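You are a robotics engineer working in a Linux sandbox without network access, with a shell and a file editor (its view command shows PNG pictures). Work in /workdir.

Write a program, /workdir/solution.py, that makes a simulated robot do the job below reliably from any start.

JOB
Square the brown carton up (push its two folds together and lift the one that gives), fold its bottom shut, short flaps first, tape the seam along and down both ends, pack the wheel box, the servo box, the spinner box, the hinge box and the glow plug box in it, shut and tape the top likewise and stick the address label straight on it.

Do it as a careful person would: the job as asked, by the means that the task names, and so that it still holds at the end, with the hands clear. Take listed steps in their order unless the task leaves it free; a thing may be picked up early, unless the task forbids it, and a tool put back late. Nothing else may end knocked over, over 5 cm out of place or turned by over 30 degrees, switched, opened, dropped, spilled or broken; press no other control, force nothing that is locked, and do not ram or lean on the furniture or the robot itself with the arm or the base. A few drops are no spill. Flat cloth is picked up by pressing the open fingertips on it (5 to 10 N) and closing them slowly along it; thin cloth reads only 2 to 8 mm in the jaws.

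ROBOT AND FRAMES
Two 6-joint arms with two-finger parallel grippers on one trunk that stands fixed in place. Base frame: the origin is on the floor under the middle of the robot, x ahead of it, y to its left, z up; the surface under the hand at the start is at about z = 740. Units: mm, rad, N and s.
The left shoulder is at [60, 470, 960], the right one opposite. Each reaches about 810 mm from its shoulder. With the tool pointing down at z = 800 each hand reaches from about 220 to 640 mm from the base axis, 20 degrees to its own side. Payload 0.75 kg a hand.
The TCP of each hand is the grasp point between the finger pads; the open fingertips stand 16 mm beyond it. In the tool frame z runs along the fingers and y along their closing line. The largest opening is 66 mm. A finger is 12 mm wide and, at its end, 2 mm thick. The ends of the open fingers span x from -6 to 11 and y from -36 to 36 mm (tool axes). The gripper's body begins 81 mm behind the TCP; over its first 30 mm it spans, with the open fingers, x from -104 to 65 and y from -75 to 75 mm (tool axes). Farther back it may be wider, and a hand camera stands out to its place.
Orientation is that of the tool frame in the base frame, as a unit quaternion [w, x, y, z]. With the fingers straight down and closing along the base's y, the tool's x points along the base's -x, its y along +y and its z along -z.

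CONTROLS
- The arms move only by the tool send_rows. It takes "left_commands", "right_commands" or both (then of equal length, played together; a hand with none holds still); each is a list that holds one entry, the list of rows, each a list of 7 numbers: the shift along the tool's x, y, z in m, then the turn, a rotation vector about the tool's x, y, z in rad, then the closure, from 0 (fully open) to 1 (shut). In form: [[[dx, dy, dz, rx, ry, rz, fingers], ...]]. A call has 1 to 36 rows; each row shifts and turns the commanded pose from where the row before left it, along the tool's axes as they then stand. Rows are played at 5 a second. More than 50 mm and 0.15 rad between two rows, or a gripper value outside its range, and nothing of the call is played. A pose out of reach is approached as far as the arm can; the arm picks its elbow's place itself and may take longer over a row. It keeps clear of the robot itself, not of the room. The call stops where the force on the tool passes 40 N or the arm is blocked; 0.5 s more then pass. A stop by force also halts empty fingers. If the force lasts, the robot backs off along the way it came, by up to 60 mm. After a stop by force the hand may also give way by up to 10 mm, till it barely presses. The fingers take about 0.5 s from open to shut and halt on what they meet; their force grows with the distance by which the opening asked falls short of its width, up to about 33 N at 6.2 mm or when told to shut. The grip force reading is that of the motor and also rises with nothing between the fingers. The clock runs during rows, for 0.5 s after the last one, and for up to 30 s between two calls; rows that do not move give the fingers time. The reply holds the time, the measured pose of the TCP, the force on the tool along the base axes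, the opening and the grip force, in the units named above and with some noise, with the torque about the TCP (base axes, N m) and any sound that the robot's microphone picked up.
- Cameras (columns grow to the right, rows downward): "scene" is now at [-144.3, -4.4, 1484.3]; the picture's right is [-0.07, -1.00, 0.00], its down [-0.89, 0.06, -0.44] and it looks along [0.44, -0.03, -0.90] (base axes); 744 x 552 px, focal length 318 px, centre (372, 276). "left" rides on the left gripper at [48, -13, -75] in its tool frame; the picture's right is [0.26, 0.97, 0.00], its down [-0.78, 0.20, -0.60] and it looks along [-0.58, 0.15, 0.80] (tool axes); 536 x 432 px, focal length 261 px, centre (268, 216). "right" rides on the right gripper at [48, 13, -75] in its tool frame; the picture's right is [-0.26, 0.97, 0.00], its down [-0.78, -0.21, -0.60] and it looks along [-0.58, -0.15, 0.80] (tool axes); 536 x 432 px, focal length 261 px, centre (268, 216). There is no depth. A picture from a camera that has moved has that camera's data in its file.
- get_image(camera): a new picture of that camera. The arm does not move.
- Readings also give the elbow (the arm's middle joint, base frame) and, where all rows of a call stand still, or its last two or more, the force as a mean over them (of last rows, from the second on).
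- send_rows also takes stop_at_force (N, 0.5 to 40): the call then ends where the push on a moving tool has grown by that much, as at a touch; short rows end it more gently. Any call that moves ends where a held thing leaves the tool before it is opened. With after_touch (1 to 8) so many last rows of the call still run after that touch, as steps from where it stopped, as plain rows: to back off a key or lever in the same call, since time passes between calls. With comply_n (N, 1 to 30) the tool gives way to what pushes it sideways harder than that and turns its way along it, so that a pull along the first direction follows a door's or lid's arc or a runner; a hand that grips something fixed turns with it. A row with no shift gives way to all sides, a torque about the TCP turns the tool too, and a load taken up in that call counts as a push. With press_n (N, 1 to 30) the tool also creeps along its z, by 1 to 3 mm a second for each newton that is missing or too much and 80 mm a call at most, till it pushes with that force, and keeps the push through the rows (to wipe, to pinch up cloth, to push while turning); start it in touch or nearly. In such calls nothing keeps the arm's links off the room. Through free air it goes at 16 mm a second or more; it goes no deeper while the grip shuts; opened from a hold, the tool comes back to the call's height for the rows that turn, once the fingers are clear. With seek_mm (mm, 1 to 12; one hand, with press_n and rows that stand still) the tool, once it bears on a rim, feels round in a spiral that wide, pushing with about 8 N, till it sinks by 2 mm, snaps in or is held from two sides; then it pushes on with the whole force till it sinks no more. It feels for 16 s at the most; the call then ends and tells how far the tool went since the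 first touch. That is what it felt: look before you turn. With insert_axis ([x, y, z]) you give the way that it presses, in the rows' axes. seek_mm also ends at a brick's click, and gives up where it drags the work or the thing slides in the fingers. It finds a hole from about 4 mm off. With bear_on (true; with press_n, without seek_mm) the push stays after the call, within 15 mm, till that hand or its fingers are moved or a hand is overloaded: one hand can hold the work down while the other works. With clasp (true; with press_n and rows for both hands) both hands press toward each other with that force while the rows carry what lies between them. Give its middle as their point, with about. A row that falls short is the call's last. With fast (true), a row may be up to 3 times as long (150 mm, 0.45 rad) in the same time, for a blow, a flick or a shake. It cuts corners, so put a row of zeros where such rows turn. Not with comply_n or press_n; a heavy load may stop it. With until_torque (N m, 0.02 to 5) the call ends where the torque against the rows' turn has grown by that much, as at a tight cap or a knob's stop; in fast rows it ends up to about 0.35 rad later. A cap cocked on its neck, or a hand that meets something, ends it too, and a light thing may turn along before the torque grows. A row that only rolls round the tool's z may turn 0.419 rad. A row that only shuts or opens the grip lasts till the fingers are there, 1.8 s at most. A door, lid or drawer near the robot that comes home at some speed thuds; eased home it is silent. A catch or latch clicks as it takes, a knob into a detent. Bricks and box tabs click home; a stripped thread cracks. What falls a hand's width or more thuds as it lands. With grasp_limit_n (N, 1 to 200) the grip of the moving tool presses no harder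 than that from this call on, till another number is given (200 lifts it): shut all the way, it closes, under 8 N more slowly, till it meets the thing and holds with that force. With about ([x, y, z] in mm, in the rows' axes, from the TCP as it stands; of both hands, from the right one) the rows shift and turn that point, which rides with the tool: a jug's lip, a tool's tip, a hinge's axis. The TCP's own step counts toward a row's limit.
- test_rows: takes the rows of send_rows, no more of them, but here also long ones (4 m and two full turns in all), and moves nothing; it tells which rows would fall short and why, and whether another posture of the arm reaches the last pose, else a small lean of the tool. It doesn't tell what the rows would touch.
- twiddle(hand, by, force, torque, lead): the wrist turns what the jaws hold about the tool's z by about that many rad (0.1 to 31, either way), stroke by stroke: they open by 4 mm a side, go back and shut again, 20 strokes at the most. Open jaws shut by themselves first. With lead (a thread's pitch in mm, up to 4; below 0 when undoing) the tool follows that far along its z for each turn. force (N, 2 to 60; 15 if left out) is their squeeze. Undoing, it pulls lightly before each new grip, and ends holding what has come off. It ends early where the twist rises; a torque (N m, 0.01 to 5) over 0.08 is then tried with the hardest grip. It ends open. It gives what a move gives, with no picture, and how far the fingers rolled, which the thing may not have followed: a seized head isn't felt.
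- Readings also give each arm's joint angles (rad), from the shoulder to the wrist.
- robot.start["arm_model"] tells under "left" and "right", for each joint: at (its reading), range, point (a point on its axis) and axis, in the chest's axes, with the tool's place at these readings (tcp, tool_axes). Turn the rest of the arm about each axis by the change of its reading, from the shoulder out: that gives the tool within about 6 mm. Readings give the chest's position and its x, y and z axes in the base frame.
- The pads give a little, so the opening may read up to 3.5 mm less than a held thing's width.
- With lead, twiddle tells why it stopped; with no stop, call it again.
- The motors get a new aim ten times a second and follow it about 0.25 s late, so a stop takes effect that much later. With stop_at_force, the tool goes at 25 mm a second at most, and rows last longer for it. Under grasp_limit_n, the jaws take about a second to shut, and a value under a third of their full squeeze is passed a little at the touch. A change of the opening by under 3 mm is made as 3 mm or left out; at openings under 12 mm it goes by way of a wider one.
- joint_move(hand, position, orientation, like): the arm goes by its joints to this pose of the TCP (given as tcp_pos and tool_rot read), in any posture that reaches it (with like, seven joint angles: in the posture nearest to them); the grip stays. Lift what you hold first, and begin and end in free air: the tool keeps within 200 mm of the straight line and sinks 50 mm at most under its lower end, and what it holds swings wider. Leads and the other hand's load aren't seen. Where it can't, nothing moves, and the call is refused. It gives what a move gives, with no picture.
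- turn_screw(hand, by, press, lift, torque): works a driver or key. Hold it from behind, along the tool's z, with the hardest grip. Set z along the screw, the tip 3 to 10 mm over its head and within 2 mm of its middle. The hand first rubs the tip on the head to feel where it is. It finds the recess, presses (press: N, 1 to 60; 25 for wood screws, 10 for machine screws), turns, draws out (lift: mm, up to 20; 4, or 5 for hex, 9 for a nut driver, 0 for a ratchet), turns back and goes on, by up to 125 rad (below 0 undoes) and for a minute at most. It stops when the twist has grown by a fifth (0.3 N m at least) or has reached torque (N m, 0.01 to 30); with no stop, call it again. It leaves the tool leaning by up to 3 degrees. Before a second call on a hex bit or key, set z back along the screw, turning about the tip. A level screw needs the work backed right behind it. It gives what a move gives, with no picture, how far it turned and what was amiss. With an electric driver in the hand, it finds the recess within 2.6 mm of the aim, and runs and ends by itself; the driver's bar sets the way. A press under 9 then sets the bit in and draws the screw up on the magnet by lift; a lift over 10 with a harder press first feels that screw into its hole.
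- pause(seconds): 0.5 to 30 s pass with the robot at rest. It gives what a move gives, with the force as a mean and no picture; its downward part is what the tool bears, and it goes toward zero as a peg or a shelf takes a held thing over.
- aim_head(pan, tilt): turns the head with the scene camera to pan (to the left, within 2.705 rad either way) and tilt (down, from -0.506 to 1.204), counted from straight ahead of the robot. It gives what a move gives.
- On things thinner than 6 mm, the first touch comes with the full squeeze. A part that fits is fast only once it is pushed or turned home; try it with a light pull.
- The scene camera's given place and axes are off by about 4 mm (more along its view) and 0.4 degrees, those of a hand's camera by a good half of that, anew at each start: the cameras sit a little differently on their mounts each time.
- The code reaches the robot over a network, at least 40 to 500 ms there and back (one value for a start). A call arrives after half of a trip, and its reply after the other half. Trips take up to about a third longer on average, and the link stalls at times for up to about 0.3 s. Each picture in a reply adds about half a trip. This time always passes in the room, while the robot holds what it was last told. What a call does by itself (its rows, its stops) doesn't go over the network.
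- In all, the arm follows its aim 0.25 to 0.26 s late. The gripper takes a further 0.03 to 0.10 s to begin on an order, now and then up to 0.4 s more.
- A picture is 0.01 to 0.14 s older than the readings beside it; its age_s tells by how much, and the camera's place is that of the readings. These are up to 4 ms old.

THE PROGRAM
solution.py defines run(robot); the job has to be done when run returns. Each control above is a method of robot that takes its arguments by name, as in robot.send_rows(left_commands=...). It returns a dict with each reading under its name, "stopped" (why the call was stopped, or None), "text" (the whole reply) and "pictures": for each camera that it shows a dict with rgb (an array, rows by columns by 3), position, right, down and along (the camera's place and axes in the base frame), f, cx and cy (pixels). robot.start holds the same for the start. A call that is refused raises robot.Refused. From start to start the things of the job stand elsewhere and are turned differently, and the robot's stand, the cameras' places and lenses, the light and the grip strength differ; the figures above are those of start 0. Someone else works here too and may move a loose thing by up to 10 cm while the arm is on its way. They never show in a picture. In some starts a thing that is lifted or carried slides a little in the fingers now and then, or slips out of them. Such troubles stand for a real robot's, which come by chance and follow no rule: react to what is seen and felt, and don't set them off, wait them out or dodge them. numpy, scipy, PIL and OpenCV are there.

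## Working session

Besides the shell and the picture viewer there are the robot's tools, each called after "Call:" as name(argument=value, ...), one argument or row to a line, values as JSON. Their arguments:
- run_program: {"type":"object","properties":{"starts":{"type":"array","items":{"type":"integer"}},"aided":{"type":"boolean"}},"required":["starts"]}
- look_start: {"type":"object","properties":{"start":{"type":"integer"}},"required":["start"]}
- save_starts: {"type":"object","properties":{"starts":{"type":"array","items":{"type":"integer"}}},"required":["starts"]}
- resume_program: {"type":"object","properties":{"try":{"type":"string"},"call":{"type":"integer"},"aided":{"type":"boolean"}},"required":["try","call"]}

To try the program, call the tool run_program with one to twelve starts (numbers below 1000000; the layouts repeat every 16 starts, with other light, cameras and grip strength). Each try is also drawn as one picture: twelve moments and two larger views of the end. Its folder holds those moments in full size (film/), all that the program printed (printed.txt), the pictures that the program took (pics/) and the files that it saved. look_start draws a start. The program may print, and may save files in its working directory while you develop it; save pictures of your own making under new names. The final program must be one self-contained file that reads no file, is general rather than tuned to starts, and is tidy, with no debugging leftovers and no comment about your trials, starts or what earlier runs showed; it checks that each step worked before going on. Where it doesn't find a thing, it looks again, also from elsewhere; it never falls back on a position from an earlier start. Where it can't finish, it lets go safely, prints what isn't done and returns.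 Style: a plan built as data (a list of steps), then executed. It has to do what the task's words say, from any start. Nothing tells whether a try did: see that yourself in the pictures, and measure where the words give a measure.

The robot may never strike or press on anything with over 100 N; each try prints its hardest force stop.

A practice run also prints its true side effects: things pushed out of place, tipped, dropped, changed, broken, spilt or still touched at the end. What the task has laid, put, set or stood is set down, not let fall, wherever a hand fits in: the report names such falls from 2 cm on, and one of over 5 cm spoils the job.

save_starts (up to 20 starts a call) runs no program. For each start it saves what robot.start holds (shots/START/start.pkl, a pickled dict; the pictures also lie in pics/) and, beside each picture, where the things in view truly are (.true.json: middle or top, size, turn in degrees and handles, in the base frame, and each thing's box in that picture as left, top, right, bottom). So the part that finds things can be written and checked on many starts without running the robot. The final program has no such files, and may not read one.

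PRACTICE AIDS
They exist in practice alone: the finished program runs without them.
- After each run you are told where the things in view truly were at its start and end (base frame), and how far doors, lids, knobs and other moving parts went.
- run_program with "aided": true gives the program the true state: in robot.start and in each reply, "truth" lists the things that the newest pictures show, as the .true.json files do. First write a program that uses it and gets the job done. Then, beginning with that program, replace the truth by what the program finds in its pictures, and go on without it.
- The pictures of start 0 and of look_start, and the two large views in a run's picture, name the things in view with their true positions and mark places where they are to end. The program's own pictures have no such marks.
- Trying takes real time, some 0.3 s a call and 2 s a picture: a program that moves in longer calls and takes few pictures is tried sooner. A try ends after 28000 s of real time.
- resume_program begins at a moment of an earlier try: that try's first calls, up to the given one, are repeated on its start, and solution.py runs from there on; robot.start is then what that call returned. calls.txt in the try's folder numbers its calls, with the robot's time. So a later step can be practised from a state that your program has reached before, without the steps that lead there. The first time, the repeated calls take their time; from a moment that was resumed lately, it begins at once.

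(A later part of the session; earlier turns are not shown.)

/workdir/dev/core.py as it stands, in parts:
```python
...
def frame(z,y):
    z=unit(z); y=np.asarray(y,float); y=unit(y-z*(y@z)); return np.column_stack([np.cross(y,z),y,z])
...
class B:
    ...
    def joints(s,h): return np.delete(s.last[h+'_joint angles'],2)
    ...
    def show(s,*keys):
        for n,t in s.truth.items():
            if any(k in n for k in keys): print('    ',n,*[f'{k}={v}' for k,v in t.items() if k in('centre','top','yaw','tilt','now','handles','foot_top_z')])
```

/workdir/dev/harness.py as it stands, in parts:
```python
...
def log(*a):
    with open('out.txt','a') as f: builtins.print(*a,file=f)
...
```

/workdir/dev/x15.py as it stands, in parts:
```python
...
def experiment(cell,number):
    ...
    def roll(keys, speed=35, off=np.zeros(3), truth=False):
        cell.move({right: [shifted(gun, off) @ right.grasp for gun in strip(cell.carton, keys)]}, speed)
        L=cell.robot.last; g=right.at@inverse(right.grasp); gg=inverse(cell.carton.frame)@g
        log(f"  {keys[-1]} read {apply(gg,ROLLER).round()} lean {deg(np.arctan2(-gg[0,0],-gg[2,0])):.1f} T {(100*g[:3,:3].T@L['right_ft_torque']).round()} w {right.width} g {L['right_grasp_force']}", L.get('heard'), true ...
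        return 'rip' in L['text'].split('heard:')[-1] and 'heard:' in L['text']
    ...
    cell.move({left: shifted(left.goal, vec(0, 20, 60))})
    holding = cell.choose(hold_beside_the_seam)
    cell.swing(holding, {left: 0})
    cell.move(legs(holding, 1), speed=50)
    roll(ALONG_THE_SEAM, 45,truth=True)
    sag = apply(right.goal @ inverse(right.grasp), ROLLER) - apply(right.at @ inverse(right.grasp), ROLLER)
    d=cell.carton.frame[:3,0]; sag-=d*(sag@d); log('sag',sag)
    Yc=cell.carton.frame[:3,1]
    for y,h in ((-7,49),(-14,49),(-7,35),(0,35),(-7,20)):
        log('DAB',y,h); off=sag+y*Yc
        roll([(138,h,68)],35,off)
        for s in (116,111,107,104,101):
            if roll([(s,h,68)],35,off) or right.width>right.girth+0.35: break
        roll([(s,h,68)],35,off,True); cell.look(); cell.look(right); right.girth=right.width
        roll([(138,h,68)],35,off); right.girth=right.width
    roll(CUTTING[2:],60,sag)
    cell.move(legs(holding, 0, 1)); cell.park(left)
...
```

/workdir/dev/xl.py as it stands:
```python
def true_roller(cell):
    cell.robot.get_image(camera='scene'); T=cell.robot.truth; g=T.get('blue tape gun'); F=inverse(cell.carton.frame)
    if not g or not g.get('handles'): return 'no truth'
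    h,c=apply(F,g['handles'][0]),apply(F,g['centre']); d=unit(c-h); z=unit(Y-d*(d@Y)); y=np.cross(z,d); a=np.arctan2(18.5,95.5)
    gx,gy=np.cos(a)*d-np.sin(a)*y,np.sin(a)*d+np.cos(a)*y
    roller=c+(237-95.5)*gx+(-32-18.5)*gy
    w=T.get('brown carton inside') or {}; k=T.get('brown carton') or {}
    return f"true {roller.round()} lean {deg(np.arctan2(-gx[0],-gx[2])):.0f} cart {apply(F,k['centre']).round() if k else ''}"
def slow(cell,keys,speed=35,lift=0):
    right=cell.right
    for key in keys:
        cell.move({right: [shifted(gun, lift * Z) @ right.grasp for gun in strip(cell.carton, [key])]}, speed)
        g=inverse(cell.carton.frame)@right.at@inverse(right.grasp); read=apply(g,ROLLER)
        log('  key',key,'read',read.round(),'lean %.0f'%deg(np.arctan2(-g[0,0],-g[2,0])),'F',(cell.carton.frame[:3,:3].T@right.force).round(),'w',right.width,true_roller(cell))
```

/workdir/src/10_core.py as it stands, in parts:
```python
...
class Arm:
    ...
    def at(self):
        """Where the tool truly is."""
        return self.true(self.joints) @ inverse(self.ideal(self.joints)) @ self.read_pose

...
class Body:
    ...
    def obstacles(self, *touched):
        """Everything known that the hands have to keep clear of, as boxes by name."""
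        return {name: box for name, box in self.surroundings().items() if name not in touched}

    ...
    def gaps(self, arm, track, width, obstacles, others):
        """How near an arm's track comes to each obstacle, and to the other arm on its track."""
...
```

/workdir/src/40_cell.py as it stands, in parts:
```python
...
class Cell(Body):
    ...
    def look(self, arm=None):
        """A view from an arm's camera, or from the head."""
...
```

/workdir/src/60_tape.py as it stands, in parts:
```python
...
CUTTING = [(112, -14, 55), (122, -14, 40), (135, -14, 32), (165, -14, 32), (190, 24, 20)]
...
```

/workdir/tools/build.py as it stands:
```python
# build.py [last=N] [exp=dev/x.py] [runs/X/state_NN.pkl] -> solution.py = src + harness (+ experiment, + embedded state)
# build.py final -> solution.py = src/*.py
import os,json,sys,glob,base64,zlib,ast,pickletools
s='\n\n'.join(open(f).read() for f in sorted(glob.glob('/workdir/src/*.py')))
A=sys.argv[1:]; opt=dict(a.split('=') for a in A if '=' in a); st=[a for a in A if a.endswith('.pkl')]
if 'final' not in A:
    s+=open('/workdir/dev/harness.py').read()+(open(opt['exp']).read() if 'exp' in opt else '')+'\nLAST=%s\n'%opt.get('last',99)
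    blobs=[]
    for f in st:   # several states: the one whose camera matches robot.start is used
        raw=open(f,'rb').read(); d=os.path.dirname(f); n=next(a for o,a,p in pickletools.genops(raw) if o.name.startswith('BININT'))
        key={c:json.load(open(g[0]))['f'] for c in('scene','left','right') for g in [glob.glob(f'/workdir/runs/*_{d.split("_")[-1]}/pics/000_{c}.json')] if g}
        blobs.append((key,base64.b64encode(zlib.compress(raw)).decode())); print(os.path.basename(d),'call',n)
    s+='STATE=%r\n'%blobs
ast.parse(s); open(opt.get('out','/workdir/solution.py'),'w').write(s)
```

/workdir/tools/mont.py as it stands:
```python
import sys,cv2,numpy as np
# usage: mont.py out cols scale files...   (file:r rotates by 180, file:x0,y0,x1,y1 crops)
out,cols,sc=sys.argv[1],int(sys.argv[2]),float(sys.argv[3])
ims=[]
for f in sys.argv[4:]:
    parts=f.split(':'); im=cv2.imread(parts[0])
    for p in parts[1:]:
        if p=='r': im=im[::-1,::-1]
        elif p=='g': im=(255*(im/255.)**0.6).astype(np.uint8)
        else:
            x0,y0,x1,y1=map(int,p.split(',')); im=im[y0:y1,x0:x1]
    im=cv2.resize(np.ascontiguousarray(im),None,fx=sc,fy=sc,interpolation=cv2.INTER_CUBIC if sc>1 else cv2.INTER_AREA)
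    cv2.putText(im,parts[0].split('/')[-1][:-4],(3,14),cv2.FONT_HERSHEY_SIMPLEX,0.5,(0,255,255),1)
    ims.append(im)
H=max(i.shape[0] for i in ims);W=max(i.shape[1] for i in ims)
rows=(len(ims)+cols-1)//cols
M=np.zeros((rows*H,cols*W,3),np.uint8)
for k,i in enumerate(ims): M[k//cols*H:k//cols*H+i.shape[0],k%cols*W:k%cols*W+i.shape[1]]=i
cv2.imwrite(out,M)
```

```bash
cd /workdir && for d in runs/083*; do echo $d; grep -v "^    m\|way" $d/out.txt | cut -c1-200 | tail -62; done; ls runs/083*/v*png
```

```text
runs/083_start43
     TEXT 293 ['heard: rip']
  (107, 49, 68) read [121. -14.  43.] lean 65.6 T [ -0. -21. -88.] w 22.0 g 30.7 rip 
  (107, 49, 68) read [121. -14.  43.] lean 65.6 T [  5. -20. -87.] w 22.0 g 30.8 None true [130.  -1.  29.] lean 62 cart [  4. -78.   0.]
    look v076s 296 bbf=90 btf=90 bw=92 ftf=90 ltf=91 lw=87 rbf=89 rtf=91 ton[426.0, -27.0, 792.0] -44.0 90
    look v077r 297 
  (138, 49, 68) read [141. -15.  49.] lean 66.9 T [ -2.  20. -43.] w 22.1 g 30.5 None 
DAB -7 35
  (138, 35, 68) read [139.  -7.  31.] lean 65.9 T [ 12. -10. -25.] w 22.0 g 31.2 None 
  (116, 35, 68) read [121.  -7.  29.] lean 64.9 T [  4. -23. -58.] w 22.0 g 31.0 None 
  (111, 35, 68) read [120.  -7.  29.] lean 64.4 T [ 12.  -0. -80.] w 22.0 g 30.9 None 
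  (107, 35, 68) read [119.  -6.  30.] lean 64.1 T [  5. -22. -87.] w 22.1 g 31.2 None 
  (104, 35, 68) read [119.  -6.  30.] lean 63.9 T [  4. -17. -93.] w 22.2 g 31.0 None 
     TEXT 304 ['heard: rip']
  (101, 35, 68) read [116.  -6.  30.] lean 63.8 T [  3. -17. -97.] w 22.6 g 31.5 rip 
  (101, 35, 68) read [116.  -6.  30.] lean 63.7 T [  5. -15. -95.] w 22.6 g 31.1 None true [130.   7.  10.] lean 58 cart [  4. -78.   0.]
    look v078s 307 bbf=90 btf=90 bw=92 ftf=90 ltf=91 lw=87 rbf=89 rtf=91 ton[426.0, -27.0, 792.0] -44.0 90
    look v079r 308 
  (138, 35, 68) read [140.  -8.  35.] lean 65.3 T [  2.  26. -40.] w 22.6 g 30.8 None 
DAB 0 35
  (138, 35, 68) read [138.  -0.  31.] lean 66.1 T [ -6.  22. -36.] w 22.6 g 31.0 None 
  (116, 35, 68) read [116.   1.  33.] lean 65.8 T [  5. -19. -35.] w 22.6 g 31.4 None 
  (111, 35, 68) read [116.   2.  31.] lean 65.0 T [  5. -26. -64.] w 22.6 g 30.7 None 
  (107, 35, 68) read [115.   1.  30.] lean 64.4 T [  4. -23. -81.] w 22.6 g 30.7 None 
  (104, 35, 68) read [115.   1.  30.] lean 64.1 T [  6. -19. -86.] w 22.6 g 30.8 None 
  (101, 35, 68) read [115.   1.  30.] lean 63.8 T [  4. -14. -97.] w 22.6 g 30.8 None 
  (101, 35, 68) read [115.   1.  30.] lean 63.7 T [  7. -11. -95.] w 22.6 g 31.4 None true [127.  15.  13.] lean 59 cart [  4. -78.   0.]
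    look v080s 318 bbf=90 btf=90 bw=92 ftf=90 ltf=90 lw=87 rbf=89 rtf=91 ton[426.0, -27.0, 792.0] -44.0 90
    look v081r 319 
  (138, 35, 68) read [139.  -0.  35.] lean 65.5 T [ -4.  24. -36.] w 22.7 g 31.4 None 
DAB -7 20
  (138, 20, 68) read [139.  -6.  19.] lean 63.0 T [ 14.  -4. -23.] w 22.7 g 31.2 None 
  (116, 20, 68) read [117.  -6.  17.] lean 62.8 T [  2. -21. -32.] w 22.7 g 31.1 None 
  (111, 20, 68) read [115.  -6.  17.] lean 62.4 T [  8. -20. -48.] w 22.7 g 30.9 None 
  (107, 20, 68) read [114.  -6.  16.] lean 61.8 T [  3. -16. -62.] w 22.6 g 30.8 None 
  (104, 20, 68) read [114.  -7.  16.] lean 61.4 T [  7. -22. -71.] w 22.6 g 31.1 None 
  (101, 20, 68) read [114.  -6.  16.] lean 61.1 T [ 13. -13. -89.] w 22.6 g 31.3 None 
  (101, 20, 68) read [114.  -6.  16.] lean 61.0 T [  6. -15. -84.] w 22.6 g 30.9 None true [129.  11.  -3.] lean 55 cart [  4. -78.   0.]
    look v082s 329 bbf=90 btf=90 bw=92 ftf=90 ltf=90 lw=87 rbf=89 rtf=91 ton[426.0, -27.0, 792.0] -44.0 90
    look v083r 330 
  (138, 20, 68) read [140.  -7.  20.] lean 62.4 T [ -3.  25. -40.] w 22.7 g 31.4 None 
     TEXT 332 ['stopped in row 5 (right hand): the force on the tool passed its limit at 40 N (the readings are from after the stop); the commanded pose is now the measured one']
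  TROUBLE a move was cut short: stopped in row 5 (right hand): the force on the tool passed its limit at 40 N (the readings are from after the stop); the commanded pose is now the measured one
Traceback (most recent call last):
  File "solution.py", line 2381, in run
    try: experiment(*begin(Spy(robot)))
         ~~~~~~~~~~^^^^^^^^^^^^^^^^^^^^
  File "solution.py", line 2426, in experiment
    roll(CUTTING[2:],60,sag)
    ~~~~^^^^^^^^^^^^^^^^^^^^
  File "solution.py", line 2396, in roll
    cell.move({right: [shifted(gun, off) @ right.grasp for gun in strip(cell.carton, keys)]}, speed)
    ~~~~~~~~~^^^^^^^^^^^^^^^^^^^^^^^^^^^^^^^^^^^^^^^^^^^^^^^^^^^^^^^^^^^^^^^^^^^^^^^^^^^^^^^^^^^^^^^
  File "solution.py", line 465, in move
    self.play({arm: track + [track[-1]] * dwell for arm, track in tracks.items()}, widths)
    ~~~~~~~~~^^^^^^^^^^^^^^^^^^^^^^^^^^^^^^^^^^^^^^^^^^^^^^^^^^^^^^^^^^^^^^^^^^^^^^^^^^^^^
  File "solution.py", line 2316, in _p
    try: _play(self,tracks,widths)
         ~~~~~^^^^^^^^^^^^^^^^^^^^
  File "solution.py", line 413, in play
    raise (Slip if 'left the tool' in stop else Mishap)(f'a move was cut short: {stop}')
sol.Mishap: a move was cut short: stopped in row 5 (right hand): the force on the tool passed its limit at 40 N (the readings are from after the stop); the commanded pose is now the measured one

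runs/083_start43/v073s.png
runs/083_start43/v074s.png
runs/083_start43/v075r.png
runs/083_start43/v076s.png
runs/083_start43/v077r.png
runs/083_start43/v078s.png
runs/083_start43/v079r.png
runs/083_start43/v080s.png
runs/083_start43/v081r.png
runs/083_start43/v082s.png
runs/083_start43/v083r.png
```

```bash
cd /workdir && for d in runs/083*; do grep -v "^    m\|way" $d/out.txt | cut -c1-200 | sed -n 12,36p; done; python3 tools/mont.py v/a.png 2 1.0 runs/083_start43/v074s.png runs/083_start43/v075r.png runs/083_start43/v082s.png runs/083_start43/v083r.png
```

```text
  (-50, 51, 15) read [-56.  -8.  69.] lean 16.3 T [-12.   7.  42.] w 21.7 g 31.6 rip, rip, rip true [-53.   1.  64.] lean 17 cart [  5. -78.   0.]
     TEXT 279 ['heard: rip, rip, rip, rip, rip']
  (142, 70, 68) read [143.   7.  54.] lean 66.9 T [-13.  14. -46.] w 21.7 g 31.4 None true [146.  19.  50.] lean 67 cart [  5. -78.   0.]
sag [ 4.7  5.  16.3]
DAB -7 49
  (138, 49, 68) read [138.  -7.  49.] lean 67.1 T [  6. -18. -38.] w 21.7 g 30.7 None 
  (116, 49, 68) read [125.  -6.  44.] lean 66.1 T [  2. -24. -69.] w 21.7 g 30.5 None 
     TEXT 284 ['heard: rip']
  (111, 49, 68) read [124.  -6.  44.] lean 65.8 T [ -0. -24. -78.] w 21.8 g 31.2 rip 
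  (111, 49, 68) read [124.  -6.  44.] lean 65.8 T [  2. -22. -79.] w 21.8 g 31.2 None true [129.   5.  35.] lean 64 cart [  4. -78.   0.]
    look v074s 287 bbf=90 btf=90 bw=92 ftf=90 ltf=91 lw=87 rbf=89 rtf=91 ton[426.0, -27.0, 792.0] -44.0 90
    look v075r 288 
  (138, 49, 68) read [139.  -8.  48.] lean 66.7 T [  2.  25. -38.] w 21.8 g 31.2 None 
DAB -14 49
  (138, 49, 68) read [139. -15.  48.] lean 66.9 T [ 12.  -9. -28.] w 21.8 g 30.9 None 
  (116, 49, 68) read [123. -15.  43.] lean 66.0 T [ -1. -29. -75.] w 21.8 g 30.7 None 
  (111, 49, 68) read [123. -14.  43.] lean 65.7 T [  1. -20. -83.] w 21.9 g 30.9 None 
     TEXT 293 ['heard: rip']
  (107, 49, 68) read [121. -14.  43.] lean 65.6 T [ -0. -21. -88.] w 22.0 g 30.7 rip 
  (107, 49, 68) read [121. -14.  43.] lean 65.6 T [  5. -20. -87.] w 22.0 g 30.8 None true [130.  -1.  29.] lean 62 cart [  4. -78.   0.]
    look v076s 296 bbf=90 btf=90 bw=92 ftf=90 ltf=91 lw=87 rbf=89 rtf=91 ton[426.0, -27.0, 792.0] -44.0 90
    look v077r 297 
  (138, 49, 68) read [141. -15.  49.] lean 66.9 T [ -2.  20. -43.] w 22.1 g 30.5 None 
DAB -7 35
  (138, 35, 68) read [139.  -7.  31.] lean 65.9 T [ 12. -10. -25.] w 22.0 g 31.2 None 
```

View /workdir/v/a.png

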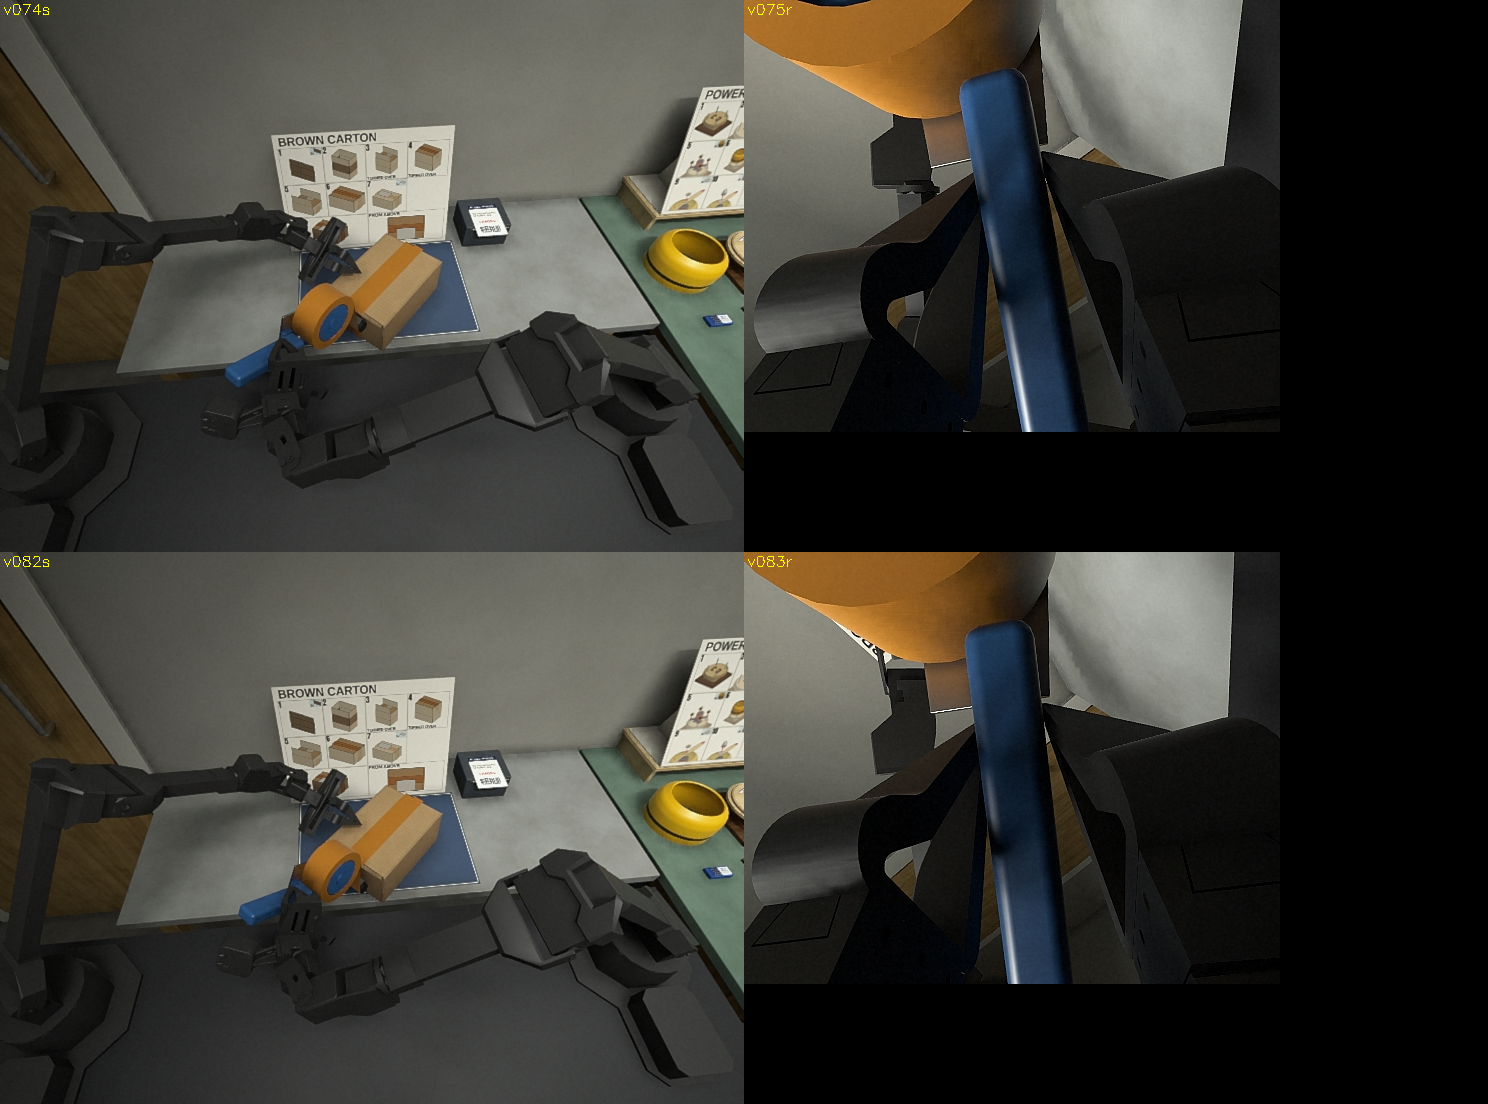

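```bash
cd /workdir && python3 - <<'EOF'
s=open('dev/x15.py').read()
a=s.index("    for y,h in ((-7,49)"); b=s.index("    roll(CUTTING[2:],60,sag)")
s=s[:a]+'''    for h,ys in ((52,(8,4,0,-4,-8)),(36,(-36,-30,-24,-18,-12))):
      for y in ys:
        log('DAB',y,h); off=sag+y*Yc
        roll([(136,h,68)],35,off)
        for s in (116,112,109,106,103):
            got=roll([(s,h,68)],35,off)
            if got or right.width>right.girth+0.15: break
        roll([(s,h,68)],35,off,True); log(right.joints.round(2).tolist()); g=cell.robot.truth['blue tape gun']; log(g)
        roll([(136,h,68)],35,off); right.girth=right.width
        if got: break
    log(cell.robot.truth['brown carton']); log(cell.carton.frame.round(3).tolist())
    roll([(150,36,60),(165,24,32)],35,sag); log(right.joints.round(2).tolist())
    roll(CUTTING[4:],60,sag)
'''+s[b:].replace("    roll(CUTTING[2:],60,sag)\n","")
open('dev/x15.py','w').write(s)
EOF
python3 tools/build.py exp=dev/x15.py runs/074_start43/state_22.pkl
```

```text
074_start43 call 257
```

Call:
resume_program(
  try="074_start43",
  call=257,
  aided=true,
)

```text
start 43: the program ran to its end; ended at 663 s after 44 calls; force stops 1, the hardest at 40 N; side effects: sc carton front top is still touched; sc gun is still touched; picture: runs/084_start43/film.png
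truly, at the start (base frame, mm): brown carton middle [420.0, -10.0, 742.0], turned -90.0 degrees; wheel box middle [415.0, 152.0, 753.0], turned 17.0 degrees; brown carton inside top [375.0, -10.0, 818.0], turned -90.0 degrees; servo box middle [301.0, 141.0, 755.0], turned 99.0 degrees; spinner box middle [399.0, 339.0, 760.0], turned -35.0 degrees; hinge box middle [558.0, 328.0, 750.0], turned 60.0 degrees; glow plug box middle [283.0, 345.0, 751.0], turned -114.0 degrees; address label middle [555.0, -375.0, 815.0], turned -90.0 degrees; brown carton back bottom flap middle [331.0, -160.0, 751.0], turned to 0.0 degrees (shut 90.0, open 0.0); brown carton back wall middle [420.0, -160.0, 751.0], turned to 178.0 degrees (shut 90.0, open 0.0); brown carton front bottom flap middle [331.0, -10.0, 742.0], turned to 0.0 degrees (shut 90.0, open 0.0); brown carton left bottom flap middle [335.0, 25.0, 748.0], turned to 0.0 degrees (shut 90.0, open 0.0); brown carton left wall middle [420.0, 25.0, 748.0], turned to 2.0 degrees (shut 90.0, open 0.0); brown carton back top flap middle [509.0, -160.0, 751.0], turned to 0.0 degrees (shut 90.0, open 0.0); brown carton left top flap middle [505.0, 25.0, 748.0], turned to 0.0 degrees (shut 90.0, open 0.0); brown carton front top flap middle [509.0, -10.0, 742.0], turned to 0.0 degrees (shut 90.0, open 0.0)
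truly, at the end (base frame, mm): brown carton middle [426.0, -27.0, 792.0], turned -44.0 degrees; servo box middle [344.0, -104.0, 758.0], turned 48.0 degrees; hinge box middle [392.0, -151.0, 757.0], turned 45.0 degrees; address label middle [555.0, -375.0, 815.0], turned -90.0 degrees; brown carton front top flap middle [399.0, -54.0, 843.0], turned to 90.3 degrees (shut 90.0, open 0.0); brown carton left top flap middle [322.0, -32.0, 839.0], turned to 90.7 degrees (shut 90.0, open 0.0); blue tape gun middle [226.0, 96.0, 880.0], turned -45.0 degrees; brown carton back top flap middle [350.0, -113.0, 843.0], turned to 90.1 degrees (shut 90.0, open 0.0); brown carton left wall middle [294.0, -6.0, 792.0], turned to 87.8 degrees (shut 90.0, open 0.0); brown carton right top flap middle [427.0, -136.0, 838.0], turned to 91.3 degrees (shut 90.0, open 0.0); brown carton back wall middle [323.0, -141.0, 792.0], turned to 92.2 degrees (shut 90.0, open 0.0); brown carton back bottom flap middle [350.0, -113.0, 742.0], turned to 90.0 degrees (shut 90.0, open 0.0); brown carton right bottom flap middle [426.0, -136.0, 745.0], turned to 89.7 degrees (shut 90.0, open 0.0); carton leaflet middle [627.0, -65.0, 885.0], turned -90.0 degrees; label feeder middle [581.0, -375.0, 777.0], turned -90.0 degrees
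truly, parts that move: brown carton back bottom flap turns from 90 (shut) to 0 (open) degrees: 0 at the start, 0 to 90.1 on the way, 90 at the end; brown carton back wall turns from 90 (shut) to 0 (open) degrees: 178 at the start, 92.2 to 178 on the way, 92.2 at the end; brown carton front bottom flap turns from 90 (shut) to 0 (open) degrees: 0 at the start, 0 to 0 on the way, 0 at the end; brown carton left bottom flap turns from 90 (shut) to 0 (open) degrees: 0 at the start, 0 to 0 on the way, 0 at the end; brown carton left wall turns from 90 (shut) to 0 (open) degrees: 2 at the start, 2 to 87.8 on the way, 87.8 at the end; brown carton back top flap turns from 90 (shut) to 0 (open) degrees: 0 at the start, 0 to 90.4 on the way, 90.1 at the end; brown carton left top flap turns from 90 (shut) to 0 (open) degrees: 0 at the start, 0 to 90.7 on the way, 90.7 at the end; brown carton front top flap turns from 90 (shut) to 0 (open) degrees: 0 at the start, 0 to 90.4 on the way, 90.3 at the end
```

```bash
cd /workdir && for d in runs/084*; do grep -v "^    m\|way" $d/out.txt | cut -c1-260 | sed -n 2,66p; done
```

```text
  (-160, 20, 0) read [-158.    7.   10.] lean -0.7 T [-15.  -8. -18.] w 21.7 g 31.5 None 
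  (-134, 12, 0) read [-135.   -0.    8.] lean -0.2 T [-10.  -6. -22.] w 21.7 g 31.4 None true [-127.    3.   10.] lean -1 cart [  5. -78.   0.]
  (-112, 12, 0) read [-127.    2.    8.] lean 1.9 T [-12.  -9.  43.] w 21.7 g 31.1 None 
  (-108, 12, 0) read [-125.    2.    8.] lean 2.3 T [-15. -13.  52.] w 21.7 g 31.2 None 
     TEXT 269 ['heard: rip']
  (-104, 12, 0) read [-123.    1.    8.] lean 2.6 T [-16.  -9.  57.] w 21.8 g 30.9 rip 
  (-104, 12, 0) read [-123.    1.    8.] lean 2.6 T [-14.  -7.  59.] w 21.8 g 31.2 None true [-121.    2.    9.] lean 4 cart [  5. -78.   0.]
     TEXT 272 ['heard: rip']
  (-94, 52, 0) read [-114.    2.   46.] lean 2.8 T [13. 21. 89.] w 22.4 g 30.9 rip true [-123.    0.   45.] lean 7 cart [  5. -78.   0.]
     TEXT 274 ['heard: rip, rip, rip, rip']
  (-50, 51, 15) read [-55.  -6.  65.] lean 15.9 T [-10.  10.  26.] w 21.7 g 31.3 rip, rip, rip, rip true [-48.  -1.  64.] lean 16 cart [  5. -78.   0.]
     TEXT 279 ['heard: rip, rip, rip, rip']
  (142, 70, 68) read [143.   6.  55.] lean 66.8 T [-11.  11. -51.] w 21.7 g 30.9 None true [149.   9.  52.] lean 67 cart [  5. -78.   0.]
sag [ 4.2  4.5 15.3]
DAB 8 52
  (136, 52, 68) read [137.   8.  48.] lean 67.2 T [  2. -18. -29.] w 21.7 g 31.2 None 
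  (116, 52, 68) read [122.   8.  48.] lean 66.4 T [ -5. -11. -56.] w 21.7 g 30.9 None 
  (112, 52, 68) read [121.   9.  48.] lean 66.1 T [ -1. -25. -75.] w 21.7 g 31.0 None 
  (109, 52, 68) read [120.   9.  48.] lean 65.9 T [ -3. -23. -80.] w 21.8 g 30.8 None 
  (106, 52, 68) read [119.   9.  48.] lean 65.7 T [  5. -25. -84.] w 21.9 g 31.2 None 
  (103, 52, 68) read [116.   9.  48.] lean 65.6 T [  4. -26. -86.] w 22.1 g 30.9 None 
  (103, 52, 68) read [116.   9.  48.] lean 65.6 T [  1. -26. -87.] w 22.1 g 30.7 None true [129.  10.  36.] lean 62 cart [  4. -78.   0.]
[1.74, 0.81, 1.16, -1.34, 1.41, 0.69]
{'name': 'blue tape gun', 'centre': [199.0, 61.0, 939.0], 'size': [307.0, 125.0, 58.0], 'yaw': -43.0, 'tilt': 88, 'foot_top_z': [812.0, 1066.0], 'handles': [[131.0, 122.0, 967.0]]}
  (136, 52, 68) read [137.   8.  53.] lean 67.0 T [ -4.  24. -37.] w 22.1 g 30.9 None 
DAB 4 52
  (136, 52, 68) read [136.   4.  53.] lean 67.1 T [  9.  -7. -27.] w 22.1 g 30.7 None 
  (116, 52, 68) read [117.   5.  49.] lean 67.1 T [  2. -18. -37.] w 22.1 g 30.8 None 
  (112, 52, 68) read [116.   5.  49.] lean 66.5 T [ -0. -23. -59.] w 22.1 g 30.6 None 
  (109, 52, 68) read [116.   4.  48.] lean 66.2 T [  4. -21. -68.] w 22.1 g 31.3 None 
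  (106, 52, 68) read [116.   5.  47.] lean 65.6 T [  6. -19. -81.] w 22.1 g 30.7 None 
     TEXT 296 ['heard: rip']
  (103, 52, 68) read [116.   5.  47.] lean 65.4 T [  1. -24. -86.] w 22.1 g 31.0 rip 
  (103, 52, 68) read [115.   4.  48.] lean 65.4 T [ -0. -14. -87.] w 22.2 g 30.5 None true [130.   8.  33.] lean 61 cart [  4. -78.   0.]
[1.74, 0.82, 1.15, -1.34, 1.4, 0.69]
{'name': 'blue tape gun', 'centre': [202.0, 64.0, 938.0], 'size': [307.0, 125.0, 58.0], 'yaw': -43.0, 'tilt': 89, 'foot_top_z': [810.0, 1066.0], 'handles': [[136.0, 125.0, 967.0]]}
  (136, 52, 68) read [137.   4.  52.] lean 66.8 T [ -6.  23. -34.] w 22.2 g 31.2 None 
DAB -36 36
  (136, 36, 68) read [137. -38.  37.] lean 65.8 T [  8. -13. -22.] w 22.2 g 31.5 None 
     TEXT 301 ['stopped in row 3 (right hand): the force on the tool passed its limit at 40 N (the readings are from after the stop); the commanded pose is now the measured one']
  TROUBLE a move was cut short: stopped in row 3 (right hand): the force on the tool passed its limit at 40 N (the readings are from after the stop); the commanded pose is now the measured one
Traceback (most recent call last):
  File "solution.py", line 2381, in run
    try: experiment(*begin(Spy(robot)))
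         ~~~~~~~~~~^^^^^^^^^^^^^^^^^^^^
  File "solution.py", line 2424, in experiment
    got=roll([(s,h,68)],35,off)
  File "solution.py", line 2396, in roll
    cell.move({right: [shifted(gun, off) @ right.grasp for gun in strip(cell.carton, keys)]}, speed)
    ~~~~~~~~~^^^^^^^^^^^^^^^^^^^^^^^^^^^^^^^^^^^^^^^^^^^^^^^^^^^^^^^^^^^^^^^^^^^^^^^^^^^^^^^^^^^^^^^
  File "solution.py", line 465, in move
    self.play({arm: track + [track[-1]] * dwell for arm, track in tracks.items()}, widths)
    ~~~~~~~~~^^^^^^^^^^^^^^^^^^^^^^^^^^^^^^^^^^^^^^^^^^^^^^^^^^^^^^^^^^^^^^^^^^^^^^^^^^^^^
  File "solution.py", line 2316, in _p
    try: _play(self,tracks,widths)
         ~~~~~^^^^^^^^^^^^^^^^^^^^
  File "solution.py", line 413, in play
    raise (Slip if 'left the tool' in stop else Mishap)(f'a move was cut short: {stop}')
sol.Mishap: a move was cut short: stopped in row 3 (right hand): the force on the tool passed its limit at 40 N (the readings are from after the stop); the commanded pose is now the measured one
```

```bash
cd /workdir && ls runs/084_start43/film; tail -3 runs/084_start43/calls.txt; python3 tools/mont.py v/a.png 2 1.0 $(ls runs/084_start43/film/* | tail -2) $(ls runs/083_start43/film/* | tail -2)
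```

```text
00_597s.png
01_597s.png
02_601s.png
03_610s.png
04_615s.png
05_617s.png
06_617s.png
07_623s.png
08_641s.png
09_648s.png
10_657s.png
11_663s.png
299 658.8 s send_rows
300 661.0 s send_rows
301 662.5 s send_rows
```

View /workdir/v/a.png

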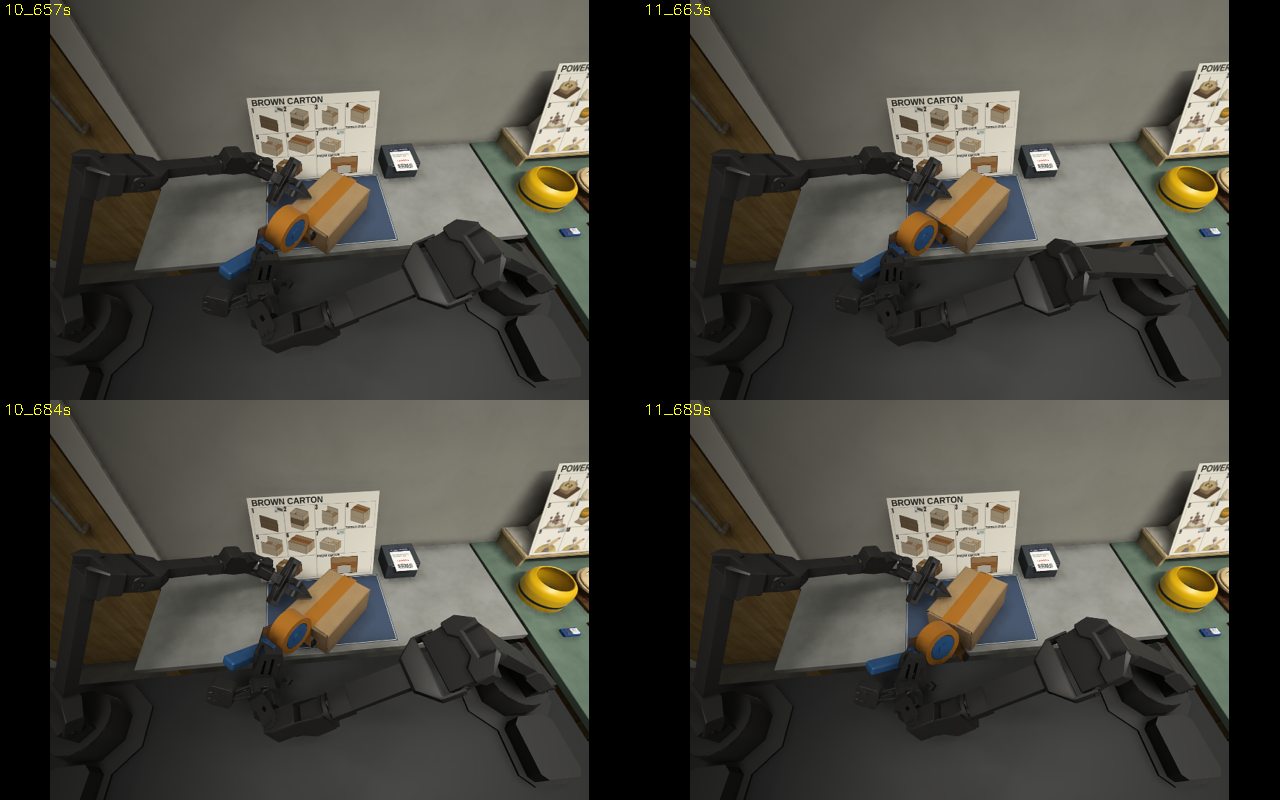

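```bash
cd /workdir && M=1 W=200 tools/brief 74 44 10 11 | cut -c1-220 | tail -60
```

```text
 m 152 342s l[387 -41 994] e[0.8 0.2 -1.9] 0.7 F[-4 7 0] w66.1
 m 154 346s l[387 -41 908] e[1.4 -5.9 19.6] 2.4 F[1 -4 13] w65.8
 m 155 346s r[572 -211 1147] e[3.6 1.5 -16.3] 2.2 F[10 3 -1] w21.8
 m 156 348s r[572 -211 1078] e[0.1 -1.1 -8.7] 0.9 F[0 1 -1] w21.8
 m 157 349s r[572 -211 1078] e[1.6 -0.4 -5] 0.5 F[0 0 -6] w21.8
 m 158 350s r[572 -211 1078] e[0.5 0.3 -6.8] 0.6 F[9 1 -4] w21.8
 TEXT 159 [heard: rip, rip, rip]
 TEXT 160 [heard: rip]
 m 160 360s r[450 -106 1109] e[-2.2 -3.6 14] 2.1 F[5 4 4] w21.8
 m 161 362s l[387 -21 968] e[0.2 -1.1 -1.4] 0.3 F[3 -8 -2] w66.1
 way hold_beside_the_seam l {lean: 0.6} cost 1.5 slack 0.49 q5 0.98 q3 1.06 {}
 m 162 364s l[436 -38 1034] e[0.5 0.3 -3.9] 0.8 F[-3 4 0] w0.0
 m 164 368s l[447 -10 980] e[0 0.8 -4.3] 0.7 F[-10 6 -2] w0.0
 m 165 370s l[447 -10 914] e[0.2 -3.2 13.4] 1.4 F[3 0 11] w0.0
 TEXT 166 [heard: rip, rip, rip, rip]
 m 167 380s r[195 113 1033] e[-1.8 -2.1 -5.5] 2.3 F[1 -8 -4] w21.8
 TEXT 169 [heard: snap]
 m 169 390s r[255 61 1091] e[-3.6 0.4 -8.5] 1.5 F[-1 3 -8] w22.0
 m 170 391s l[447 -10 980] e[1 -0.5 -3.8] 0.6 F[0 1 -4] w0.0
 m 171 395s l[612 117 1180] e[-1 -1.3 -2.8] 0.4 F[9 -4 -2] w0.0
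 m 173 401s l[330 420 1080] e[0.4 -2.1 2.3] 1.0 F[6 -2 1] w0.0
 m 174 405s r[572 -211 1193] e[-3.4 1.4 -1.1] 0.1 F[-10 -2 -9] w21.8
 m 175 406s r[572 -211 1147] e[-0.4 1.4 -6.6] 0.9 F[10 3 -1] w21.8
 m 176 407s r[572 -211 1147] e[-0.6 1.2 -7.8] 1.0 F[10 3 -2] w21.8
 TEXT 177 [stopped in row 36 (right hand): the force on the tool passed its limit at 40 N (the readings are from after the stop); the commanded pose is now the measured one]
 TROUBLE a move was cut short: stopped in row 36 (right hand): the force on the tool passed its limit at 40 N (the readings are from after the stop); the commanded pose is now the measured one
 m 177 415s r[513 -543 781] e[30.9 -54 113] 63.1 F[-12 1 -5] w21.8
 m 181 426s l[330 420 1080] e[1.5 1 2.1] 0.6 F[-3 0 -2] w0.0 r[572 -211 1147] e[0.8 0.2 -7.7] 0.9 F[-8 -2 -7] w21.8
 m 182 428s r[535 -245 965] e[-0.6 -0.1 -5.7] 0.9 F[-11 -5 -6] w21.8
 tape [0 0 0]
 CHECK FAILED make sure of the bottom tapes hidden end
 gun (array([-5.6, -1.6, 54.7]), array([0 , -14.9, -0]))
 way hold_on_both_flaps l {tilt: 50, facing: 1} cost 2.2 slack 0.70 q5 0.37 q3 1.45 {}
 m 185 435s l[387 -41 994] e[-0.4 1 -3.7] 0.4 F[-4 6 -2] w66.1
 m 187 438s l[387 -41 908] e[2.2 -5.6 19.7] 2.2 F[0 -3 13] w66.1
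 m 188 442s r[576 -208 1147] e[2.4 1.6 -15.8] 1.6 F[10 2 -3] w21.8
 m 189 443s r[576 -208 1078] e[-0.6 0.5 -8.2] 0.9 F[0 0 -1] w21.8
 m 190 444s r[576 -208 1078] e[0.4 0.9 -4.7] 0.8 F[-1 0 -6] w21.8
 m 191 445s r[576 -208 1078] e[1.1 0.4 -3.7] 1.0 F[8 4 -5] w21.8
 TEXT 192 [heard: rip, rip, rip]
 TEXT 193 [heard: rip]
 m 193 456s r[455 -103 1110] e[-1.7 -3.9 14.6] 1.8 F[5 4 5] w21.8
 m 194 457s l[387 -21 968] e[-1.3 -1.8 -1.7] 0.2 F[4 -8 -2] w66.1
 way hold_beside_the_seam l {lean: 0.6} cost 1.5 slack 0.49 q5 0.98 q3 1.06 {}
 m 195 459s l[495 -7 1016] e[-0.3 0.5 -5.2] 0.8 F[-4 6 1] w0.0
 m 197 463s l[447 -10 980] e[-1.1 1.7 -3.9] 0.5 F[-9 8 -2] w0.0
 m 198 465s l[447 -10 914] e[0.2 -3 13.4] 1.4 F[1 0 12] w0.0
 TROUBLE the right arm cannot reach [199 116 1034]
 m 201 471s l[524 -8 1014] e[-0.8 -2.2 -4.4] 0.8 F[6 -5 -3] w0.0 r[455 -103 1110] e[-1.5 -0.2 14.4] 1.5 F[-4 -4 6] w21.8
 TEXT 202 [heard: rip, snap]
 m 202 475s r[535 -245 965] e[1.2 -0.7 -6.7] 0.5 F[-11 -4 -6] w21.8
 tape [0 0 0]
 CHECK FAILED make sure of the bottom tapes hidden end
GAVE UP make sure of the bottom tapes hidden end the right arm cannot reach [199 116 1034]
 m 204 476s l[524 -8 1014] e[-1.6 -1.3 -4.4] 0.3 F[5 -5 -3] w0.0
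 m 206 483s l[330 420 1080] e[0.4 -1.2 3.5] 0.8 F[4 -1 2] w0.0
 m 207 486s r[572 -211 1147] e[1.6 0.1 -15.8] 1.7 F[10 4 -1] w21.8
 TEXT 208 [stopped in row 36 (right hand): the force on the tool passed its limit at 40 N (the readings are from after the stop); the commanded pose is now the measured one]
 TROUBLE a move was cut short: stopped in row 36 (right hand): the force on the tool passed its limit at 40 N (the readings are from after the stop); the commanded pose is now the measured one
 m 208 494s r[513 -543 781] e[26 -55.8 97.8] 62.9 F[-9 1 -5] w21.8
```

```bash
cd /workdir && python3 - <<'EOF'
s=open('dev/x15.py').read()
a=s.index("    for h,ys in ((52"); 
s=s[:a]+'''    def show(t): log('     ',t,'q',(1000*right.joints).round().tolist(),'aim',(1000*right.aim).round().tolist(),'at',right.at[:3,3].round(),'F',right.force,'gap',{k:round(v) for k,v in cell.gaps(right,right.joints[None],None,cell.obstacles(),[left.joints]).items() if v<60})
    try:
      for h,ys in ((36,(-12,-24,-36)),(20,(-8,-24,-36))):
        for y in ys:
          log('DAB',y,h); off=sag+y*Yc
          roll([(136,h,68)],35,off); show('out')
          roll([(116,h,68)],35,off); show('in')
          roll([(136,h,68)],35,off); show('out')
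    except Trouble: show('stop'); log(cell.robot.last['text']); cell.look(); cell.look(right)
'''
open('dev/x16.py','w').write(s)
EOF
python3 tools/build.py exp=dev/x16.py runs/074_start43/state_22.pkl; cat src/90_plan.py
```

```text
074_start43 call 257
# ---------------------------------------------------------------- the plan

Step = namedtuple('Step', 'name act check details needed', defaults=[(), True])
TRIES = 3


def closing(end, deepest, hold):
    return [Step(f'fold the short {end} flaps', fold_short_flaps, short_flaps_are_in, (deepest, hold)),
            Step(f'fold the long {end} flaps', fold_long_flaps, long_flaps_are_in),
            Step(f'take the tape gun for the {end}', take_gun, holds_gun),
            Step(f'tape the {end}', tape_seam, is_taped),
            Step(f'put the tape gun back after the {end}', return_gun, gun_is_back, needed=False),
            Step(f"make sure of the {end} tape's hidden end", mend_tape, hidden_end_is_taped)]


PLAN = [Step('survey the bench', survey, lambda cell: cell.head_errors.any()),
        Step('find the things', find_things, lambda cell: cell.doubtful is not None),
        Step('make room for the carton', make_room, has_room),
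        Step('square the carton up', square_up, is_squared),
        Step('stand it bottom up', stand_up, is_stood_up),
        *closing('bottom', 172, 6),
        Step('turn the carton over', turn_over, is_upright),
        Step('spread its long flaps', spread_long_flaps, long_flaps_are_out),
        *(Step(f'pack the {name}', pack, is_packed, (name,)) for name in SLOTS),
        Step('bring the carton back for taping', bring_to_taping, is_at_taping),
        *closing('top', 155, 20),
        Step('take the label', take_label, holds_label),
        Step('stick it on', stick_label, label_is_on),
        Step('take the hands clear', Cell.park, Cell.hands_are_clear)]


def carry_out(cell, step):
    """Does a step and checks it, a few times if need be. Returns what was amiss in the end, or None."""
    for cell.attempt in range(TRIES):
        amiss = 'it has not worked'
        try:
            try:
                step.act(cell, *step.details)
            except Trouble as trouble:
                amiss = str(trouble)
                if isinstance(trouble, Mishap):
                    cell.retrace()
                elif isinstance(trouble, Slip):
                    cell.withdraw()
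            if step.check(cell, *step.details):
                return None
        except Trouble as trouble:
            amiss = str(trouble)
    return amiss


def let_go(cell):
    """Puts back what the hands hold and takes them clear, as far as that can be done."""
    for arm in cell.arms:
        try:
            if arm.held:
                cell.put_back(arm)
            cell.park(arm)
        except Trouble as trouble:
            print(f'The {arm.side} hand could not be taken clear: {trouble}.')


def run(robot):
    cell = Cell(robot)
    for number, step in enumerate(PLAN):
        amiss = carry_out(cell, step)
        if amiss:
            let_go(cell)
            print(f'Could not {step.name}: {amiss}.')
        if amiss and (step.needed or any(arm.held for arm in cell.arms)):
            print('Not done:', '; '.join(step.name for step in PLAN[number:]))
            return
```

Call:
resume_program(
  try="074_start43",
  call=257,
  aided=true,
)

```text
start 43: the program ran to its end; ended at 653 s after 34 calls; force stops 1, the hardest at 40 N; side effects: sc carton front top is still touched; sc gun is still touched; picture: runs/085_start43/film.png
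truly, at the start (base frame, mm): brown carton middle [420.0, -10.0, 742.0], turned -90.0 degrees; wheel box middle [415.0, 152.0, 753.0], turned 17.0 degrees; brown carton inside top [375.0, -10.0, 818.0], turned -90.0 degrees; servo box middle [301.0, 141.0, 755.0], turned 99.0 degrees; spinner box middle [399.0, 339.0, 760.0], turned -35.0 degrees; hinge box middle [558.0, 328.0, 750.0], turned 60.0 degrees; glow plug box middle [283.0, 345.0, 751.0], turned -114.0 degrees; address label middle [555.0, -375.0, 815.0], turned -90.0 degrees; brown carton back bottom flap middle [331.0, -160.0, 751.0], turned to 0.0 degrees (shut 90.0, open 0.0); brown carton back wall middle [420.0, -160.0, 751.0], turned to 178.0 degrees (shut 90.0, open 0.0); brown carton front bottom flap middle [331.0, -10.0, 742.0], turned to 0.0 degrees (shut 90.0, open 0.0); brown carton left bottom flap middle [335.0, 25.0, 748.0], turned to 0.0 degrees (shut 90.0, open 0.0); brown carton left wall middle [420.0, 25.0, 748.0], turned to 2.0 degrees (shut 90.0, open 0.0); brown carton back top flap middle [509.0, -160.0, 751.0], turned to 0.0 degrees (shut 90.0, open 0.0); brown carton left top flap middle [505.0, 25.0, 748.0], turned to 0.0 degrees (shut 90.0, open 0.0); brown carton front top flap middle [509.0, -10.0, 742.0], turned to 0.0 degrees (shut 90.0, open 0.0)
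truly, at the end (base frame, mm): brown carton middle [426.0, -27.0, 792.0], turned -44.0 degrees; servo box middle [344.0, -104.0, 758.0], turned 48.0 degrees; hinge box middle [391.0, -151.0, 757.0], turned 45.0 degrees; address label middle [555.0, -375.0, 815.0], turned -90.0 degrees; brown carton front top flap middle [399.0, -54.0, 843.0], turned to 90.3 degrees (shut 90.0, open 0.0); brown carton left top flap middle [322.0, -31.0, 839.0], turned to 90.7 degrees (shut 90.0, open 0.0); blue tape gun middle [224.0, 96.0, 882.0], turned -44.0 degrees; brown carton back top flap middle [349.0, -113.0, 843.0], turned to 90.2 degrees (shut 90.0, open 0.0); brown carton left wall middle [294.0, -6.0, 792.0], turned to 87.8 degrees (shut 90.0, open 0.0); brown carton right top flap middle [426.0, -136.0, 838.0], turned to 91.4 degrees (shut 90.0, open 0.0); brown carton back wall middle [323.0, -141.0, 792.0], turned to 92.2 degrees (shut 90.0, open 0.0); brown carton back bottom flap middle [349.0, -113.0, 742.0], turned to 90.0 degrees (shut 90.0, open 0.0); brown carton right bottom flap middle [426.0, -136.0, 745.0], turned to 89.7 degrees (shut 90.0, open 0.0); carton leaflet middle [627.0, -65.0, 885.0], turned -90.0 degrees; label feeder middle [581.0, -375.0, 777.0], turned -90.0 degrees
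truly, parts that move: brown carton back bottom flap turns from 90 (shut) to 0 (open) degrees: 0 at the start, 0 to 90.1 on the way, 90 at the end; brown carton back wall turns from 90 (shut) to 0 (open) degrees: 178 at the start, 92.2 to 178 on the way, 92.2 at the end; brown carton front bottom flap turns from 90 (shut) to 0 (open) degrees: 0 at the start, 0 to 0 on the way, 0 at the end; brown carton left bottom flap turns from 90 (shut) to 0 (open) degrees: 0 at the start, 0 to 0 on the way, 0 at the end; brown carton left wall turns from 90 (shut) to 0 (open) degrees: 2 at the start, 2 to 87.8 on the way, 87.8 at the end; brown carton back top flap turns from 90 (shut) to 0 (open) degrees: 0 at the start, 0 to 90.4 on the way, 90.2 at the end; brown carton left top flap turns from 90 (shut) to 0 (open) degrees: 0 at the start, 0 to 90.7 on the way, 90.7 at the end; brown carton front top flap turns from 90 (shut) to 0 (open) degrees: 0 at the start, 0 to 90.4 on the way, 90.3 at the end
```

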